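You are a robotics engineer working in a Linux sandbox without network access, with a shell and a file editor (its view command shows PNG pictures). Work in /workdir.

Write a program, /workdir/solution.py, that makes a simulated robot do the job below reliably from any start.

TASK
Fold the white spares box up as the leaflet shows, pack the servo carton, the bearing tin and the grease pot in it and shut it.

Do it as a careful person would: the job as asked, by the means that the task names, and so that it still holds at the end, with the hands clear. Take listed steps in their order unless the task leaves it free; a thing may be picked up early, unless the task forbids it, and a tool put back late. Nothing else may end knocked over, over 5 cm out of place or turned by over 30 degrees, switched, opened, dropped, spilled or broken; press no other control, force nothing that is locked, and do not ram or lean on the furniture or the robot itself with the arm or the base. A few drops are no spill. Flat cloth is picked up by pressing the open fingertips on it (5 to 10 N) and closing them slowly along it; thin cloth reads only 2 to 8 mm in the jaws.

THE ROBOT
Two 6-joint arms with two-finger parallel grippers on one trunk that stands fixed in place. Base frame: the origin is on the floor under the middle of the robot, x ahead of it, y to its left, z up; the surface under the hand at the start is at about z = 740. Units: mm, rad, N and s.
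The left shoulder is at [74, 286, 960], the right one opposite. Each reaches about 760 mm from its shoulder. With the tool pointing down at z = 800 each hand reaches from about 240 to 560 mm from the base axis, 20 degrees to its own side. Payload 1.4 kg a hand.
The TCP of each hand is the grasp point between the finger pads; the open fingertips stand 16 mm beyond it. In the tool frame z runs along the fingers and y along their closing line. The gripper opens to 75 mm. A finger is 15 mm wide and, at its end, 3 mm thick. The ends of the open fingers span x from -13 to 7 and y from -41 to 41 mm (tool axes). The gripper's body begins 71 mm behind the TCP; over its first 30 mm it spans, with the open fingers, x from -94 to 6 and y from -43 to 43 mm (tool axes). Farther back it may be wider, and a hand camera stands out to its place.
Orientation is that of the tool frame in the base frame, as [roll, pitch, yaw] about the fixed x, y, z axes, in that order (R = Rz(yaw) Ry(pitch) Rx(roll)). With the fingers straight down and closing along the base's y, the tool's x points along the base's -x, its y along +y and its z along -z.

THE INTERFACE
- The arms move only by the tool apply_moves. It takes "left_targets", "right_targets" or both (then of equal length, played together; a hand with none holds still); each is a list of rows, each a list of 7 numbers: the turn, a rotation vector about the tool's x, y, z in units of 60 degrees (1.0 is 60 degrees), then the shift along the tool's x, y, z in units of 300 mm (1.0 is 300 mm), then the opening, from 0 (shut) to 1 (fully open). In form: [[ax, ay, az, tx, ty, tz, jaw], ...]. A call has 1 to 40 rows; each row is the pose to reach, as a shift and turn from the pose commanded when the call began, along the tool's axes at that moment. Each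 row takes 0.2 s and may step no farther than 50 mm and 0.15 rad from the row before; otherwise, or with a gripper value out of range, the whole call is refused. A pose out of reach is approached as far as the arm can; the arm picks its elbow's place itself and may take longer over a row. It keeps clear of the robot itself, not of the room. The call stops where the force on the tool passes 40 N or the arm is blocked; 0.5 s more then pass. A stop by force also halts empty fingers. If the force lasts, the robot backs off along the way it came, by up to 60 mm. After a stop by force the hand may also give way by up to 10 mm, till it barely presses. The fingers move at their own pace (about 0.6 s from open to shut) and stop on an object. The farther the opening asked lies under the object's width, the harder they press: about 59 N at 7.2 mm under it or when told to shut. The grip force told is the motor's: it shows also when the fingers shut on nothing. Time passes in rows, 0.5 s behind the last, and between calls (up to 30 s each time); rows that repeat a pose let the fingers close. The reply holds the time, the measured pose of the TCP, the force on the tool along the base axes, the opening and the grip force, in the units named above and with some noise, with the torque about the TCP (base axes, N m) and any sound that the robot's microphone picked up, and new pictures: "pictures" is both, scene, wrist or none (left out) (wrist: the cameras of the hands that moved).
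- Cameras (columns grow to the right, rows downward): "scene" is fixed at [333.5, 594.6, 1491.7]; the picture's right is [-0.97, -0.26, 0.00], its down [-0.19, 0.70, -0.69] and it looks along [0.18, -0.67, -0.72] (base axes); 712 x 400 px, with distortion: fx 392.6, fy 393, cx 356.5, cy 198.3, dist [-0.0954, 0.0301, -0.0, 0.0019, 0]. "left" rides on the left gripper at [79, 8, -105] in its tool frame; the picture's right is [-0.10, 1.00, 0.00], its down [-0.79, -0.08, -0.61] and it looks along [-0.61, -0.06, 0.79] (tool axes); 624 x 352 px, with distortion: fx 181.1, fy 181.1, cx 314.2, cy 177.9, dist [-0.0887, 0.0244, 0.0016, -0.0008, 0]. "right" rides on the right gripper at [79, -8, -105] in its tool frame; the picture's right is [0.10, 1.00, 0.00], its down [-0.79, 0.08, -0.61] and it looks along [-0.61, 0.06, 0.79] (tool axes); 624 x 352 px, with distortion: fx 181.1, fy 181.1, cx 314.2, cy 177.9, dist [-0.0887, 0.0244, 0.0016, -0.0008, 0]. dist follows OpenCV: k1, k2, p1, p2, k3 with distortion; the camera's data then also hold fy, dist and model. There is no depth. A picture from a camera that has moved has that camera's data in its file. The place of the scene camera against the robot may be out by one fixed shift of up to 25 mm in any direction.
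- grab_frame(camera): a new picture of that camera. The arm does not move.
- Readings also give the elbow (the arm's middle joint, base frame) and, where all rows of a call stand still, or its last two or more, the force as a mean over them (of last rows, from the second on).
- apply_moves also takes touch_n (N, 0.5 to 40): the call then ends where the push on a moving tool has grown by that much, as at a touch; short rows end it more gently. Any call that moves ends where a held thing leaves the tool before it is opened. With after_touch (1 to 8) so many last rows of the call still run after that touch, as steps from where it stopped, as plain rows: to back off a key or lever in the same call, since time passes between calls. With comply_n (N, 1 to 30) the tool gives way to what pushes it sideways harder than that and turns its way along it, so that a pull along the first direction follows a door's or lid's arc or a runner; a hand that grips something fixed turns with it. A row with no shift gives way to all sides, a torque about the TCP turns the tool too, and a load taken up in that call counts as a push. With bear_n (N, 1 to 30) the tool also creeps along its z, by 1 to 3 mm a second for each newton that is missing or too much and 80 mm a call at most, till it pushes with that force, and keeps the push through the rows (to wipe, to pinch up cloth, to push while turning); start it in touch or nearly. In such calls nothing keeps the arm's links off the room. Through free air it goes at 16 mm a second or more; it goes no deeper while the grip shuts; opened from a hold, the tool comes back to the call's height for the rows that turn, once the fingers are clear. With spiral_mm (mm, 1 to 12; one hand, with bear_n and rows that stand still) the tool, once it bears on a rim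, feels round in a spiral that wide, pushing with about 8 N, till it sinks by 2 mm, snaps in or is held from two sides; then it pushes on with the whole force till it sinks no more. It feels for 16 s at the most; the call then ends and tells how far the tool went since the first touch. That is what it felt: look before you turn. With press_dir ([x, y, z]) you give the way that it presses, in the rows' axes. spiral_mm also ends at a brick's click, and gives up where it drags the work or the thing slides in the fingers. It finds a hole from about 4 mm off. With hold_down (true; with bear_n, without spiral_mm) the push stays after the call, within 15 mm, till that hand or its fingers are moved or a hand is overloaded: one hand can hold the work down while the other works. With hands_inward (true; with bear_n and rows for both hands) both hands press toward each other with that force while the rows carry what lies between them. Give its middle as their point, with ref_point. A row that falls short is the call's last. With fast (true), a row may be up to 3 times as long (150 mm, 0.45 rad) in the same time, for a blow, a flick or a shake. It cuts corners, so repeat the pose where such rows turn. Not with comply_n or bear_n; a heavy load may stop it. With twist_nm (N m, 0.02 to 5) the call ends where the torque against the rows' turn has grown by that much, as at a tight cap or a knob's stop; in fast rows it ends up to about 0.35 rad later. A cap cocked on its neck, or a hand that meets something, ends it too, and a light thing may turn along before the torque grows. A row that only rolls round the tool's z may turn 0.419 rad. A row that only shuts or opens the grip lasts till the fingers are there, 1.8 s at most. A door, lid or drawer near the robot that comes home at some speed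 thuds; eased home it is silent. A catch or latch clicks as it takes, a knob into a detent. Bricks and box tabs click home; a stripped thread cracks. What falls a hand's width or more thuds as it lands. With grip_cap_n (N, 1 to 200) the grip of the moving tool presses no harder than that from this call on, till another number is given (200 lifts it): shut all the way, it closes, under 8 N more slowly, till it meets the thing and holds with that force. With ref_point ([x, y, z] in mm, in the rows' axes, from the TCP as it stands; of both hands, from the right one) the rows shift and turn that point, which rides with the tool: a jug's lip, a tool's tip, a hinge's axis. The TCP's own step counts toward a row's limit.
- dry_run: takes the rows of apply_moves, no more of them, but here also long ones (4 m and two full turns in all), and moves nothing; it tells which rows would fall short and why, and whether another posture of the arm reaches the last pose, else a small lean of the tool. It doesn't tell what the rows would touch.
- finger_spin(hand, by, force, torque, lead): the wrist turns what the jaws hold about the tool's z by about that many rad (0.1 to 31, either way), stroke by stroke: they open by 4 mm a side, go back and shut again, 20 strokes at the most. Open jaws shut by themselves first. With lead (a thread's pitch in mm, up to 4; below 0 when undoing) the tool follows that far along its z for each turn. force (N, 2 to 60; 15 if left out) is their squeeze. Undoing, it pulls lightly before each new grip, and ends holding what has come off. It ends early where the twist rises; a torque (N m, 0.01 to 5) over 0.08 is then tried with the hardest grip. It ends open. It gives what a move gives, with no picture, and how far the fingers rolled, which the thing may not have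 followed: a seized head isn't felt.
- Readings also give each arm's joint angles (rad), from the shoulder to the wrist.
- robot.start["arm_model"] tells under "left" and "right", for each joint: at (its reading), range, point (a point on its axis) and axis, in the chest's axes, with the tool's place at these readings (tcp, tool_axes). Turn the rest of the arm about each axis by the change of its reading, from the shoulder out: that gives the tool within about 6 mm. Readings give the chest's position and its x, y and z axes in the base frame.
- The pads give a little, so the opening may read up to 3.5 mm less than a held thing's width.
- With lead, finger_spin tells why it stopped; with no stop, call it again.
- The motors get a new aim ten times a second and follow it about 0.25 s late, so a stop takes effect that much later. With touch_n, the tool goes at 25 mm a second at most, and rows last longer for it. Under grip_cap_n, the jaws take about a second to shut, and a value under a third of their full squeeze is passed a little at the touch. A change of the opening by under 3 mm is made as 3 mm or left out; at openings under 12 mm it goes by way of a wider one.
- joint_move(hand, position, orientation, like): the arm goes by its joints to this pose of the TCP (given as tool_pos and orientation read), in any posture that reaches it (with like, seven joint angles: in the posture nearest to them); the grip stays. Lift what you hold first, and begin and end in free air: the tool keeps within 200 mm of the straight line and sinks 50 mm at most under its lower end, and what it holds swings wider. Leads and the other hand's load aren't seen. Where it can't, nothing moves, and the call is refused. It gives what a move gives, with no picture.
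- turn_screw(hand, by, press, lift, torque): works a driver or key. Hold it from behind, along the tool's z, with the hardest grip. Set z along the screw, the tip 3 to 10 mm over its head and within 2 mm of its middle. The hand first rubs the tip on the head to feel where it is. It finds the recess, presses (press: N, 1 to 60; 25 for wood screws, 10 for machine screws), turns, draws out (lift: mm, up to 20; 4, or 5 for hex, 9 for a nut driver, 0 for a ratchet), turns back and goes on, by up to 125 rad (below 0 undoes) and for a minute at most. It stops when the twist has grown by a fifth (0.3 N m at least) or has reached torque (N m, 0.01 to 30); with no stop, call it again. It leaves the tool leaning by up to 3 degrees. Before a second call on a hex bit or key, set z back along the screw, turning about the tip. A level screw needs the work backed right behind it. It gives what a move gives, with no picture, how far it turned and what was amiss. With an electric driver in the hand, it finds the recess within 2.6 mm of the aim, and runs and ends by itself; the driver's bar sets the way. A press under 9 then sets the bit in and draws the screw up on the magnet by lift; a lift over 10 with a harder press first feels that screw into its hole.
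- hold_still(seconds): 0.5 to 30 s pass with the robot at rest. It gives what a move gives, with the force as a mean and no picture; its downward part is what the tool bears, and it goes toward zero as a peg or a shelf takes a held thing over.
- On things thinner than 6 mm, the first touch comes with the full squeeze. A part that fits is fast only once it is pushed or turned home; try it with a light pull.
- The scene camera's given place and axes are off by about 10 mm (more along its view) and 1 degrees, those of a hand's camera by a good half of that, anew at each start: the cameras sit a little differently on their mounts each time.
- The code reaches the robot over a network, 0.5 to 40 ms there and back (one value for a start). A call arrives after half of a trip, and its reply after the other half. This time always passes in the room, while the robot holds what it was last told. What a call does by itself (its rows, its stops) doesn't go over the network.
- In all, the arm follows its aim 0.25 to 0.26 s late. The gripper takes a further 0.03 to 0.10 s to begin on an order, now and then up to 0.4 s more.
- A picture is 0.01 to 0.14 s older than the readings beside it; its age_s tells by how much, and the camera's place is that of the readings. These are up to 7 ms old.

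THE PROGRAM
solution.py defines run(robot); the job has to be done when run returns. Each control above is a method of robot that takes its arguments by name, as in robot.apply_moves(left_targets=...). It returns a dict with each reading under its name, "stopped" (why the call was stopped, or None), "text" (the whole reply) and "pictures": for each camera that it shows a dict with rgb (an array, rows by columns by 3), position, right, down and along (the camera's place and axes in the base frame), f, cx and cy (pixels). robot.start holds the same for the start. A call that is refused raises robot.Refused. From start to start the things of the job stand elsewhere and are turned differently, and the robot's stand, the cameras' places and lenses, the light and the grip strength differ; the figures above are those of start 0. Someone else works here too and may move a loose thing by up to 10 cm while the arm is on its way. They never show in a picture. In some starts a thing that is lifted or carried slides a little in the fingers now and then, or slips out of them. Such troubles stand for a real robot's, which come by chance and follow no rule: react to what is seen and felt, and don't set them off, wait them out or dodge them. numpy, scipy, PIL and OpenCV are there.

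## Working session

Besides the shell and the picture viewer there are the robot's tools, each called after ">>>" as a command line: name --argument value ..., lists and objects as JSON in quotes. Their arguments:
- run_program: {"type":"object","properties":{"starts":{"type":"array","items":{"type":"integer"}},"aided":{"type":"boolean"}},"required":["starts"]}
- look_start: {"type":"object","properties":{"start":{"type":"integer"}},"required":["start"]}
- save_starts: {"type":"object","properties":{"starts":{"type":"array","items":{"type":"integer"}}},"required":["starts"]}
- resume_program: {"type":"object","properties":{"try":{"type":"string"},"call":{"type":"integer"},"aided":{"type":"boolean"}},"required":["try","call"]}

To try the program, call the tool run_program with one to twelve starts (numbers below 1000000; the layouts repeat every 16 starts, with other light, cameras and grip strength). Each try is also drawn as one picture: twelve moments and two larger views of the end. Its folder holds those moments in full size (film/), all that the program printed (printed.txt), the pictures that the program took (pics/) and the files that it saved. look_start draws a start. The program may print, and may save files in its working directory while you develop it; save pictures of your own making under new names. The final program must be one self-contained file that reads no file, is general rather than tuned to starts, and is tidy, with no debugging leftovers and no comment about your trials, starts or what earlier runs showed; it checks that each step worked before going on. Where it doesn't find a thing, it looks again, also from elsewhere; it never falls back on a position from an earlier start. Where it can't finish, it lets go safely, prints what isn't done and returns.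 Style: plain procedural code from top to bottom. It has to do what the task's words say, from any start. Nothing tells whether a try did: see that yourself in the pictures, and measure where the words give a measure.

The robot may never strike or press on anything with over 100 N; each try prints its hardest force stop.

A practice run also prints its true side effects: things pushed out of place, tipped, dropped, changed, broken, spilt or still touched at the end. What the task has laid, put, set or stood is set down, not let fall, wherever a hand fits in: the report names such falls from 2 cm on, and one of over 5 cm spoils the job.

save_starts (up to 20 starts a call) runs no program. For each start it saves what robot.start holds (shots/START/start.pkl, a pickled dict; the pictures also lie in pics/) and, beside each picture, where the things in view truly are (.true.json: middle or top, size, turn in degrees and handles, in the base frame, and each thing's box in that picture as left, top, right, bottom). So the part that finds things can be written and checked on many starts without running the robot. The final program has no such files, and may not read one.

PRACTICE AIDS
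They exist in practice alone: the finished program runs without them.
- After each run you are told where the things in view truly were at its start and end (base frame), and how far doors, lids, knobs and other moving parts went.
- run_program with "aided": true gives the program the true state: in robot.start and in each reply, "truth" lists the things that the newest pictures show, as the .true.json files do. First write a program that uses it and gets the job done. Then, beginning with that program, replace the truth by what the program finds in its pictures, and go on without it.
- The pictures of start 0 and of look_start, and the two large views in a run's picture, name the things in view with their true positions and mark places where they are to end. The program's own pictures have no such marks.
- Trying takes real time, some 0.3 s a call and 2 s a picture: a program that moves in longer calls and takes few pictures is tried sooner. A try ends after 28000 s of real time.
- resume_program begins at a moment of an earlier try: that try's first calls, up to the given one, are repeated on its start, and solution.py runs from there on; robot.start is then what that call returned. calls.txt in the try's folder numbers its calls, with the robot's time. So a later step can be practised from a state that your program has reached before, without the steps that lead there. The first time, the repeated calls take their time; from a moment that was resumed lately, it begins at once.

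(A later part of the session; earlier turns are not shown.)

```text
truly, at the start (base frame, mm): white spares box middle [290.0, 185.0, 741.0], turned -12.0 degrees; servo carton middle [476.0, -71.0, 750.0], turned 76.0 degrees; white spares box inside top [291.0, 187.0, 743.0], turned -12.0 degrees; bearing tin middle [482.0, -259.0, 749.0], turned 123.0 degrees; grease pot middle [361.0, -94.0, 750.0], turned -64.0 degrees; white spares box front wall middle [269.0, 88.0, 741.0], turned to -0.0 degrees (shut 90.0, open 0.0); white spares box wall top middle [263.0, 59.0, 741.0], turned to -0.0 degrees (shut 90.0, open 0.0); white spares box right side middle [405.0, 160.0, 741.0], turned to 0.0 degrees (shut 90.0, open 0.0); white spares box right front ear middle [384.0, 63.0, 741.0], turned to -0.0 degrees (shut 90.0, open 0.0); white spares box inner wall middle [257.0, 32.0, 741.0], turned to -0.0 degrees (shut 90.0, open 0.0); white spares box back wall middle [311.0, 283.0, 741.0], turned to -0.0 degrees (shut 90.0, open 0.0); white spares box left side middle [176.0, 210.0, 741.0], turned to -0.0 degrees (shut 90.0, open 0.0); white spares box left front ear middle [155.0, 112.0, 741.0], turned to -0.0 degrees (shut 90.0, open 0.0); white spares box right back ear middle [425.0, 258.0, 741.0], turned to 0.0 degrees (shut 90.0, open 0.0); white spares box left back ear middle [197.0, 307.0, 741.0], turned to 0.0 degrees (shut 90.0, open 0.0); white spares box lid middle [331.0, 375.0, 741.0], turned to 0.0 degrees (shut 90.0, open 0.0)
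truly, at the end (base frame, mm): white spares box middle [451.0, -5.0, 741.0], turned -90.0 degrees; white spares box right side middle [452.0, -96.0, 767.0], turned to 90.0 degrees (shut 90.0, open 0.0); white spares box left side middle [451.0, 87.0, 767.0], turned to 90.0 degrees (shut 90.0, open 0.0); white spares box wall top middle [380.0, -5.0, 793.0], turned to 81.9 degrees (shut 90.0, open 0.0); white spares box front wall middle [377.0, -5.0, 767.0], turned to 89.5 degrees (shut 90.0, open 0.0); white spares box inner wall middle [384.0, -5.0, 768.0], turned to 97.2 degrees (shut 90.0, open 0.0); white spares box lid flap middle [393.0, -5.0, 764.0], turned to 102.6 degrees (shut 90.0, open 0.0); white spares box lid middle [456.0, -5.0, 789.0], turned to 92.6 degrees (shut 90.0, open 0.0); white spares box back wall middle [525.0, -5.0, 767.0], turned to 90.7 degrees (shut 90.0, open 0.0); taped cardboard box middle [760.0, -320.0, 800.0], turned -94.0 degrees
truly, parts that move: white spares box front wall turns from 90 (shut) to 0 (open) degrees: -0 at the start, -1.5 to 91.1 on the way, 89.5 at the end; white spares box wall top turns from 90 (shut) to 0 (open) degrees: -0 at the start, -0.1 to 97.2 on the way, 81.9 at the end; white spares box right side turns from 90 (shut) to 0 (open) degrees: 0 at the start, 0 to 139.2 on the way, 90 at the end; white spares box right front ear turns from 90 (shut) to 0 (open) degrees: -0 at the start, -9.6 to 147.9 on the way, 89.6 at the end; white spares box inner wall turns from 90 (shut) to 0 (open) degrees: -0 at the start, -0 to 109.2 on the way, 97.2 at the end; white spares box back wall turns from 90 (shut) to 0 (open) degrees: -0 at the start, -0.1 to 90.7 on the way, 90.7 at the end; white spares box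 left side turns from 90 (shut) to 0 (open) degrees: -0 at the start, -0 to 137.5 on the way, 90 at the end; white spares box left front ear turns from 90 (shut) to 0 (open) degrees: -0 at the start, -6 to 145.5 on the way, 89.6 at the end

start 41: the program ran to its end; ended at 1406 s after 877 calls; force stops 0; side effects: none; picture: runs/070_start41/film.png
truly, at the start (base frame, mm): white spares box middle [446.0, 177.0, 741.0], turned -11.0 degrees; servo carton middle [516.0, -150.0, 750.0], turned 79.0 degrees; white spares box inside top [447.0, 179.0, 743.0], turned -11.0 degrees; bearing tin middle [404.0, -118.0, 749.0], turned -38.0 degrees; grease pot middle [314.0, -112.0, 750.0], turned -77.0 degrees; white spares box inner wall middle [415.0, 23.0, 741.0], turned to -0.0 degrees (shut 90.0, open 0.0); white spares box left front ear middle [312.0, 102.0, 741.0], turned to -0.0 degrees (shut 90.0, open 0.0); white spares box wall top middle [421.0, 51.0, 741.0], turned to -0.0 degrees (shut 90.0, open 0.0); white spares box left side middle [331.0, 201.0, 741.0], turned to 0.0 degrees (shut 90.0, open 0.0); white spares box front wall middle [427.0, 80.0, 741.0], turned to -0.0 degrees (shut 90.0, open 0.0); white spares box left back ear middle [351.0, 298.0, 741.0], turned to 0.0 degrees (shut 90.0, open 0.0); white spares box right front ear middle [541.0, 56.0, 741.0], turned to -0.0 degrees (shut 90.0, open 0.0); white spares box back wall middle [466.0, 275.0, 741.0], turned to -0.0 degrees (shut 90.0, open 0.0); white spares box right side middle [561.0, 154.0, 741.0], turned to 0.0 degrees (shut 90.0, open 0.0); white spares box left lid wing middle [381.0, 392.0, 741.0], turned to 0.0 degrees (shut 90.0, open 0.0); white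 spares box lid middle [485.0, 368.0, 741.0], turned to 0.0 degrees (shut 90.0, open 0.0)
truly, at the end (base frame, mm): white spares box middle [392.0, -84.0, 741.0], turned -7.0 degrees; servo carton middle [539.0, -264.0, 750.0], turned 3.0 degrees; white spares box inside top [392.0, -82.0, 743.0], turned -7.0 degrees; bearing tin middle [407.0, -317.0, 749.0], turned -68.0 degrees; grease pot middle [340.0, -346.0, 750.0], turned -138.0 degrees; white spares box wall top middle [384.0, -154.0, 793.0], turned to 82.2 degrees (shut 90.0, open 0.0); white spares box front wall middle [383.0, -157.0, 767.0], turned to 89.5 degrees (shut 90.0, open 0.0); white spares box inner wall middle [384.0, -150.0, 768.0], turned to 96.9 degrees (shut 90.0, open 0.0); white spares box lid flap middle [420.0, 152.0, 821.0], turned to 100.2 degrees (shut 90.0, open 0.0); white spares box right side middle [483.0, -94.0, 767.0], turned to 88.8 degrees (shut 90.0, open 0.0); white spares box left side middle [301.0, -73.0, 767.0], turned to 88.8 degrees (shut 90.0, open 0.0); white spares box right back ear middle [463.0, -25.0, 768.0], turned to 98.6 degrees (shut 90.0, open 0.0); white spares box left back ear middle [336.0, -10.0, 768.0], turned to 99.0 degrees (shut 90.0, open 0.0); white spares box lid middle [414.0, 103.0, 775.0], turned to 21.8 degrees (shut 90.0, open 0.0); white spares box left lid wing middle [309.0, 118.0, 776.0], turned to 0.3 degrees (shut 90.0, open 0.0); white spares box back wall middle [404.0, 16.0, 743.0], turned to 3.7 degrees (shut 90.0, open 0.0)
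truly, parts that move: white spares box inner wall turns from 90 (shut) to 0 (open) degrees: -0 at the start, -0 to 109.3 on the way, 96.9 at the end; white spares box left front ear turns from 90 (shut) to 0 (open) degrees: -0 at the start, -4.6 to 149.7 on the way, 89.6 at the end; white spares box wall top turns from 90 (shut) to 0 (open) degrees: -0 at the start, -0.1 to 97.1 on the way, 82.2 at the end; white spares box left side turns from 90 (shut) to 0 (open) degrees: 0 at the start, 0 to 136.8 on the way, 88.8 at the end; white spares box front wall turns from 90 (shut) to 0 (open) degrees: -0 at the start, -0.2 to 91.3 on the way, 89.5 at the end; white spares box left back ear turns from 90 (shut) to 0 (open) degrees: 0 at the start, -4.5 to 172 on the way, 99 at the end; white spares box right front ear turns from 90 (shut) to 0 (open) degrees: -0 at the start, -7.8 to 151.3 on the way, 89.6 at the end; white spares box back wall turns from 90 (shut) to 0 (open) degrees: -0 at the start, -0.1 to 10.6 on the way, 3.7 at the end

start 43: the program ran to its end; ended at 1158 s after 704 calls; force stops 0; side effects: none; picture: runs/070_start43/film.png
truly, at the start (base frame, mm): white spares box middle [417.0, 243.0, 741.0], turned 165.0 degrees; servo carton middle [337.0, -155.0, 750.0], turned 55.0 degrees; white spares box inside top [416.0, 242.0, 743.0], turned 165.0 degrees; bearing tin middle [254.0, -87.0, 749.0], turned 87.0 degrees; grease pot middle [475.0, -170.0, 750.0], turned -22.0 degrees; white spares box right back ear middle [278.0, 178.0, 741.0], turned to 0.0 degrees (shut 90.0, open 0.0); white spares box back wall middle [390.0, 147.0, 741.0], turned to -0.0 degrees (shut 90.0, open 0.0); white spares box lid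 flap middle [342.0, -31.0, 741.0], turned to 0.0 degrees (shut 90.0, open 0.0); white spares box right side middle [304.0, 274.0, 741.0], turned to 0.0 degrees (shut 90.0, open 0.0); white spares box right lid wing middle [262.0, 81.0, 741.0], turned to 0.0 degrees (shut 90.0, open 0.0); white spares box lid middle [366.0, 56.0, 741.0], turned to 0.0 degrees (shut 90.0, open 0.0); white spares box right front ear middle [330.0, 371.0, 741.0], turned to -0.0 degrees (shut 90.0, open 0.0); white spares box front wall middle [443.0, 340.0, 741.0], turned to -0.0 degrees (shut 90.0, open 0.0); white spares box left back ear middle [504.0, 117.0, 741.0], turned to 0.0 degrees (shut 90.0, open 0.0); white spares box left side middle [530.0, 213.0, 741.0], turned to 0.0 degrees (shut 90.0, open 0.0); white spares box wall top middle [450.0, 368.0, 741.0], turned to -0.0 degrees (shut 90.0, open 0.0)
truly, at the end (base frame, mm): white spares box left side middle [454.0, 105.0, 767.0], turned to 89.8 degrees (shut 90.0, open 0.0); white spares box right side middle [459.0, -78.0, 767.0], turned to 89.8 degrees (shut 90.0, open 0.0); white spares box wall top middle [386.0, 12.0, 793.0], turned to 83.0 degrees (shut 90.0, open 0.0); white spares box front wall middle [382.0, 12.0, 767.0], turned to 89.5 degrees (shut 90.0, open 0.0); white spares box inner wall middle [389.0, 12.0, 768.0], turned to 96.2 degrees (shut 90.0, open 0.0); white spares box lid middle [461.0, 14.0, 789.0], turned to 92.5 degrees (shut 90.0, open 0.0); white spares box back wall middle [530.0, 16.0, 767.0], turned to 90.6 degrees (shut 90.0, open 0.0); leaflet middle [709.0, 102.0, 873.0], turned -108.0 degrees
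truly, parts that move: white spares box right back ear turns from 90 (shut) to 0 (open) degrees: 0 at the start, -11.8 to 172 on the way, 94.6 at the end; white spares box back wall turns from 90 (shut) to 0 (open) degrees: -0 at the start, -0.1 to 90.6 on the way, 90.6 at the end; white spares box lid flap turns from 90 (shut) to 0 (open) degrees: 0 at the start, 0 to 170.2 on the way, 100.6 at the end; white spares box right side turns from 90 (shut) to 0 (open) degrees: 0 at the start, 0 to 140.3 on the way, 89.8 at the end; white spares box right lid wing turns from 90 (shut) to 0 (open) degrees: 0 at the start, 0 to 94.2 on the way, 87.9 at the end; white spares box lid turns from 90 (shut) to 0 (open) degrees: 0 at the start, -0.2 to 92.5 on the way, 92.5 at the end; white spares box right front ear turns from 90 (shut) to 0 (open) degrees: -0 at the start, -11.8 to 148.5 on the way, 89.6 at the end; white spares box front wall turns from 90 (shut) to 0 (open) degrees: -0 at the start, -1.1 to 91.5 on the way, 89.5 at the end

start 44: the program ran to its end; ended at 1028 s after 651 calls; force stops 0; side effects: none; picture: runs/070_start44/film.png
truly, at the start (base frame, mm): white spares box middle [438.0, 121.0, 741.0], turned -4.0 degrees; servo carton middle [333.0, -188.0, 750.0], turned 3.0 degrees; white spares box inside top [438.0, 123.0, 743.0], turned -4.0 degrees; bearing tin middle [474.0, -195.0, 749.0], turned 97.0 degrees; grease pot middle [477.0, -122.0, 750.0], turned -127.0 degrees; white spares box left side middle [321.0, 129.0, 741.0], turned to 0.0 degrees (shut 90.0, open 0.0); white spares box left front ear middle [314.0, 29.0, 741.0], turned to -0.0 degrees (shut 90.0, open 0.0); white spares box left back ear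 middle [328.0, 228.0, 741.0], turned to 0.0 degrees (shut 90.0, open 0.0); white spares box front wall middle [431.0, 21.0, 741.0], turned to -0.0 degrees (shut 90.0, open 0.0); white spares box wall top middle [429.0, -7.0, 741.0], turned to -0.0 degrees (shut 90.0, open 0.0); white spares box back wall middle [445.0, 220.0, 741.0], turned to -0.0 degrees (shut 90.0, open 0.0); white spares box inner wall middle [427.0, -36.0, 741.0], turned to -0.0 degrees (shut 90.0, open 0.0); white spares box left lid wing middle [345.0, 325.0, 741.0], turned to 0.0 degrees (shut 90.0, open 0.0); white spares box right side middle [554.0, 113.0, 741.0], turned to 0.0 degrees (shut 90.0, open 0.0); white spares box lid middle [451.0, 315.0, 741.0], turned to 0.0 degrees (shut 90.0, open 0.0); white spares box right front ear middle [547.0, 13.0, 741.0], turned to -0.0 degrees (shut 90.0, open 0.0)
truly, at the end (base frame, mm): white spares box middle [430.0, -11.0, 741.0], turned -94.0 degrees; white spares box right side middle [424.0, -102.0, 767.0], turned to 90.0 degrees (shut 90.0, open 0.0); white spares box left side middle [436.0, 80.0, 767.0], turned to 90.0 degrees (shut 90.0, open 0.0); white spares box wall top middle [359.0, -6.0, 793.0], turned to 82.1 degrees (shut 90.0, open 0.0); white spares box inner wall middle [363.0, -7.0, 768.0], turned to 97.0 degrees (shut 90.0, open 0.0); white spares box front wall middle [356.0, -6.0, 767.0], turned to 89.5 degrees (shut 90.0, open 0.0); white spares box lid flap middle [372.0, -7.0, 764.0], turned to 102.6 degrees (shut 90.0, open 0.0); white spares box lid middle [435.0, -11.0, 789.0], turned to 92.5 degrees (shut 90.0, open 0.0); white spares box back wall middle [504.0, -16.0, 767.0], turned to 90.7 degrees (shut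 90.0, open 0.0)
truly, parts that move: white spares box left side turns from 90 (shut) to 0 (open) degrees: 0 at the start, 0 to 137.5 on the way, 90 at the end; white spares box left front ear turns from 90 (shut) to 0 (open) degrees: -0 at the start, -6 to 146.6 on the way, 89.6 at the end; white spares box left back ear turns from 90 (shut) to 0 (open) degrees: 0 at the start, -6 to 172 on the way, 98.2 at the end; white spares box front wall turns from 90 (shut) to 0 (open) degrees: -0 at the start, -0.3 to 91 on the way, 89.5 at the end; white spares box wall top turns from 90 (shut) to 0 (open) degrees: -0 at the start, -0.1 to 97.4 on the way, 82.1 at the end; white spares box back wall turns from 90 (shut) to 0 (open) degrees: -0 at the start, -0.1 to 90.7 on the way, 90.7 at the end; white spares box inner wall turns from 90 (shut) to 0 (open) degrees: -0 at the start, -0 to 108.1 on the way, 97 at the end; white spares box left lid wing turns from 90 (shut) to 0 (open) degrees: 0 at the start, -0.2 to 92.1 on the way, 88 at the end

start 45: the program ran to its end; ended at 1035 s after 644 calls; force stops 1, the hardest at 40 N; side effects: none; picture: runs/070_start45/film.png
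truly, at the start (base frame, mm): white spares box middle [455.0, 145.0, 741.0], turned 32.0 degrees; servo carton middle [309.0, -126.0, 750.0], turned 170.0 degrees; white spares box inside top [454.0, 146.0, 743.0], turned 32.0 degrees; bearing tin middle [441.0, -116.0, 749.0], turned -53.0 degrees; grease pot middle [563.0, -260.0, 750.0], turned -136.0 degrees; white spares box left back ear middle [303.0, 166.0, 741.0], turned to 0.0 degrees (shut 90.0, open 0.0); white spares box left side middle [356.0, 82.0, 741.0], turned to 0.0 degrees (shut 90.0, open 0.0); white spares box left front ear middle [409.0, -2.0, 741.0], turned to -0.0 degrees (shut 90.0, open 0.0); white spares box back wall middle [401.0, 229.0, 741.0], turned to -0.0 degrees (shut 90.0, open 0.0); white spares box left lid wing middle [259.0, 254.0, 741.0], turned to 0.0 degrees (shut 90.0, open 0.0); white spares box lid middle [350.0, 309.0, 741.0], turned to -0.0 degrees (shut 90.0, open 0.0); white spares box front wall middle [508.0, 61.0, 741.0], turned to -0.0 degrees (shut 90.0, open 0.0); white spares box inner wall middle [539.0, 12.0, 741.0], turned to -0.0 degrees (shut 90.0, open 0.0); white spares box wall top middle [524.0, 36.0, 741.0], turned to -0.0 degrees (shut 90.0, open 0.0); white spares box right back ear middle [500.0, 291.0, 741.0], turned to 0.0 degrees (shut 90.0, open 0.0); white spares box right side middle [553.0, 208.0, 741.0], turned to 0.0 degrees (shut 90.0, open 0.0)
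truly, at the end (base frame, mm): white spares box middle [435.0, -11.0, 741.0], turned -94.0 degrees; white spares box right side middle [429.0, -102.0, 767.0], turned to 90.1 degrees (shut 90.0, open 0.0); white spares box left side middle [442.0, 80.0, 767.0], turned to 90.1 degrees (shut 90.0, open 0.0); white spares box wall top middle [365.0, -6.0, 793.0], turned to 82.5 degrees (shut 90.0, open 0.0); white spares box inner wall middle [368.0, -6.0, 768.0], turned to 96.6 degrees (shut 90.0, open 0.0); white spares box front wall middle [361.0, -6.0, 767.0], turned to 89.5 degrees (shut 90.0, open 0.0); white spares box lid flap middle [377.0, -7.0, 764.0], turned to 101.3 degrees (shut 90.0, open 0.0); white spares box lid middle [440.0, -11.0, 789.0], turned to 92.4 degrees (shut 90.0, open 0.0); white spares box back wall middle [509.0, -16.0, 767.0], turned to 90.8 degrees (shut 90.0, open 0.0)
truly, parts that move: white spares box left back ear turns from 90 (shut) to 0 (open) degrees: 0 at the start, -6.3 to 172 on the way, 99.5 at the end; white spares box left side turns from 90 (shut) to 0 (open) degrees: 0 at the start, 0 to 137.7 on the way, 90.1 at the end; white spares box left front ear turns from 90 (shut) to 0 (open) degrees: -0 at the start, -6.3 to 146.8 on the way, 89.6 at the end; white spares box back wall turns from 90 (shut) to 0 (open) degrees: -0 at the start, -0.1 to 90.8 on the way, 90.8 at the end; white spares box left lid wing turns from 90 (shut) to 0 (open) degrees: 0 at the start, 0 to 93.3 on the way, 88 at the end; white spares box lid turns from 90 (shut) to 0 (open) degrees: -0 at the start, -0.2 to 92.4 on the way, 92.4 at the end; white spares box front wall turns from 90 (shut) to 0 (open) degrees: -0 at the start, -0.2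 to 91.1 on the way, 89.5 at the end; white spares box inner wall turns from 90 (shut) to 0 (open) degrees: -0 at the start, -0 to 109.1 on the way, 96.6 at the end

start 47: the program ran to its end; ended at 1045 s after 638 calls; force stops 0; side effects: none; picture: runs/070_start47/film.png
truly, at the start (base frame, mm): white spares box middle [308.0, 181.0, 741.0], turned 18.0 degrees; servo carton middle [425.0, -84.0, 750.0], turned 88.0 degrees; white spares box inside top [307.0, 183.0, 743.0], turned 18.0 degrees; bearing tin middle [365.0, -207.0, 749.0], turned 128.0 degrees; grease pot middle [451.0, -208.0, 750.0], turned 78.0 degrees; white spares box front wall middle [338.0, 86.0, 741.0], turned to -0.0 degrees (shut 90.0, open 0.0); white spares box wall top middle [347.0, 59.0, 741.0], turned to -0.0 degrees (shut 90.0, open 0.0); white spares box left side middle [196.0, 145.0, 741.0], turned to 0.0 degrees (shut 90.0, open 0.0); white spares box inner wall middle [356.0, 32.0, 741.0], turned to -0.0 degrees (shut 90.0, open 0.0); white spares box left front ear middle [227.0, 50.0, 741.0], turned to -0.0 degrees (shut 90.0, open 0.0); white spares box right side middle [419.0, 217.0, 741.0], turned to 0.0 degrees (shut 90.0, open 0.0); white spares box right front ear middle [450.0, 122.0, 741.0], turned to -0.0 degrees (shut 90.0, open 0.0); white spares box back wall middle [277.0, 276.0, 741.0], turned to -0.0 degrees (shut 90.0, open 0.0); white spares box left back ear middle [166.0, 239.0, 741.0], turned to 0.0 degrees (shut 90.0, open 0.0); white spares box right back ear middle [388.0, 311.0, 741.0], turned to 0.0 degrees (shut 90.0, open 0.0); white spares box lid middle [248.0, 366.0, 741.0], turned to -0.0 degrees (shut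 90.0, open 0.0)
truly, at the end (base frame, mm): white spares box middle [436.0, -13.0, 741.0], turned -93.0 degrees; white spares box right side middle [430.0, -104.0, 767.0], turned to 90.1 degrees (shut 90.0, open 0.0); white spares box left side middle [441.0, 78.0, 767.0], turned to 90.1 degrees (shut 90.0, open 0.0); white spares box left front ear middle [369.0, 53.0, 767.0], turned to 89.6 degrees (shut 90.0, open 0.0); leaflet middle [649.0, 170.0, 873.0], turned -92.0 degrees; white spares box wall top middle [365.0, -9.0, 793.0], turned to 82.3 degrees (shut 90.0, open 0.0); white spares box front wall middle [362.0, -9.0, 767.0], turned to 89.5 degrees (shut 90.0, open 0.0); white spares box inner wall middle [369.0, -9.0, 768.0], turned to 96.8 degrees (shut 90.0, open 0.0); white spares box lid middle [440.0, -13.0, 789.0], turned to 92.5 degrees (shut 90.0, open 0.0); white spares box back wall middle [509.0, -17.0, 767.0], turned to 90.8 degrees (shut 90.0, open 0.0)
truly, parts that move: white spares box front wall turns from 90 (shut) to 0 (open) degrees: -0 at the start, -0.4 to 91.2 on the way, 89.5 at the end; white spares box wall top turns from 90 (shut) to 0 (open) degrees: -0 at the start, -0.1 to 97 on the way, 82.3 at the end; white spares box left side turns from 90 (shut) to 0 (open) degrees: 0 at the start, 0 to 138.7 on the way, 90.1 at the end; white spares box inner wall turns from 90 (shut) to 0 (open) degrees: -0 at the start, -0 to 109 on the way, 96.8 at the end; white spares box left front ear turns from 90 (shut) to 0 (open) degrees: -0 at the start, -8.4 to 146.5 on the way, 89.6 at the end; white spares box right side turns from 90 (shut) to 0 (open) degrees: 0 at the start, 0 to 139.1 on the way, 90.1 at the end; white spares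 box right front ear turns from 90 (shut) to 0 (open) degrees: -0 at the start, -9.3 to 147.4 on the way, 89.6 at the end; white spares box back wall turns from 90 (shut) to 0 (open) degrees: -0 at the start, -0.1 to 90.8 on the way, 90.8 at the end
```

```bash
cd /workdir; ./s.py 70
```

```text
== start33 read foldsidewall12 slidboxback foldsidewall-12 liftedgefron2 foldears1 foldears-1 raisfron creatopfron rollfronlock2 presbackears slidbox raisbackwall layliddown foldflap2 raislid turnbox2 packpart shutlid2 minmatch 0.50 END wall 1889 clock 1028 B=90 BE+=99 flap=101 F=89 I=98 lid=92 T=80 W+=88
== start34 read foldsidewall12 foldsidewall-12 liftedgefron2 foldears1 foldears-1 raisfron creatopfron rollfronlock2 presbackears slidbox raisbackwall layliddown foldflap2 raislid turnbox2 packpart shutlid2 minmatch 0.50 END wall 1808 clock 983 B=90 BE+=95 flap=100 F=89 I=97 lid=92 T=81 W+=88
== start35 read foldsidewall12 slidboxback foldsidewall-12 liftedgefron2 foldears1 foldears-1 raisfron creatopfron rollfronlock2 presbackears slidbox raisbackwall layliddown foldflap2 raislid turnbox2 packpart shutlid2 minmatch 0.47 END wall 1906 clock 1058 B=85 BE+=94 flap=100 F=89 I=97 lid=92 T=82 W+=87
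== start36 read foldsidewall13 slidboxback foldsidewall-12 liftedgefron2 foldears1 foldears-1 raisfron creatopfron rollfronlock2 presbackears slidbox raisbackwall layliddown foldflap2 raislid turnbox2 packpart shutlid2 minmatch 0.52 END wall 1860 clock 1052 B=90 BE+=96 flap=101 F=89 I=97 lid=92 T=81 W+=88
== start37 read foldsidewall12 slidboxback foldsidewall-12 liftedgefron2 foldears1 foldears-1 raisfron creatopfron rollfronlock2 presbackears slidbox raisbackwall layliddown foldflap2 raislid turnbox2 packpart2 {T:fingers did not get grease pot pack, 1404, carry_part, 1321 } shutlid2 minmatch 0.49 END wall 1908 clock 1049 B=90 BE+=99 flap=102 F=89 I=97 lid=92 T=81 W+=88
== start38 read {T:row 21 right hand: force on tool passed its limit at 40 N drag_blank, 1226, move, 379 } foldsidewall13 slidboxback foldsidewall-12 liftedgefron2 foldears1 foldears-1 raisfron creatopfron rollfronlock3 presbackears slidbox raisbackwall layliddown foldflap2 raislid turnbox2 packpart shutlid2 minmatch 0.48 END wall 1972 clock 1081 B=90 BE+=95 flap=101 F=89 I=96 lid=92 T=82 W+=88
== start39 read {T:row 16 right hand: force on tool passed its limit at 40 N drag_blank, 1226, move, 379 } foldsidewall14 {T:row 3 left hand: force on tool passed its limit at 40 N fold_side, 1493, nip, 1423 } slidboxback foldsidewall-12 liftedgefron2 foldears1 foldears-1 raisfron creatopfron rollfronlock3 presbackears slidbox raisbackwall layliddown foldflap2 raislid turnbox2 packpart shutlid2 minmatch 0.52 END wall 1970 clock 1095 B=90 BE+=97 flap=102 F=89 I=97 lid=92 T=81 W+=88
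== start41 read foldsidewall13 slidboxback foldsidewall-12 liftedgefron2 foldears1 foldears-1 raisfron creatopfron rollfronlock2 presbackears slidbox raisbackwall3 {t767 591/1135 err 0,0,0 B+7 lid-15 VIS! ; t802 567/1039 err 0,-1,1 B+24 lid-38 VIS! } layliddown foldflap2 slidbox8 {T:could not raise lid fold_lid, 2077, persist, 1115 } {} 7 obs EXC Trouble('could not raise the lid') [('fold_lid', 2077), ('persist', 1115)] minmatch 0.52 END wall 2635 clock 1406 B=3 BE+=98 flap=100 F=89 I=96 lid=21 T=82 W+=0
== start43 read foldsidewall13 slidboxback foldsidewall-13 liftedgefron2 foldears1 foldears-1 raisfron creatopfron rollfronlock3 {t725 642/1011 err -1,0,0 BE-+12 VIS! } presbackears slidbox raisbackwall layliddown foldflap2 raislid turnbox2 packpart shutlid2 minmatch 0.50 END wall 2099 clock 1158 B=90 BE+=94 flap=100 F=89 I=96 lid=92 T=83 W+=87
== start44 read {T:row 9 right hand: held thing left toolput_aside, 1363, carry_part, 1327 ; T:row 10 right hand: held thing left toolput_aside, 1363, carry_part, 1327 } foldsidewall12 slidboxback foldsidewall-12 liftedgefron2 foldears1 foldears-1 raisfron creatopfron rollfronlock2 presbackears slidbox raisbackwall layliddown foldflap2 raislid turnbox2 packpart shutlid2 minmatch 0.55 END wall 1825 clock 1028 B=90 BE+=98 flap=102 F=89 I=97 lid=92 T=82 W+=88
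== start45 read {T:fingers did not get grease pot put_aside, 1363, carry_part, 1321 } foldsidewall13 slidboxback foldsidewall-12 liftedgefron2 foldears1 foldears-1 raisfron creatopfron rollfronlock2 presbackears slidbox raisbackwall layliddown foldflap2 {T:row 1 left hand: force on tool passed its limit at 40 N fold_flap, 1866, nip, 1433 } raislid turnbox2 packpart shutlid2 minmatch 0.50 END wall 1871 clock 1034 B=90 BE+=99 flap=101 F=89 I=96 lid=92 T=82 W+=88
== start47 read foldsidewall12 slidboxback foldsidewall-12 liftedgefron2 foldears1 foldears-1 raisfron creatopfron rollfronlock3 presbackears slidbox raisbackwall layliddown foldflap2 raislid turnbox2 packpart shutlid2 minmatch 0.55 END wall 1893 clock 1045 B=90 BE+=99 flap=102 F=89 I=96 lid=92 T=82 W+=88
```

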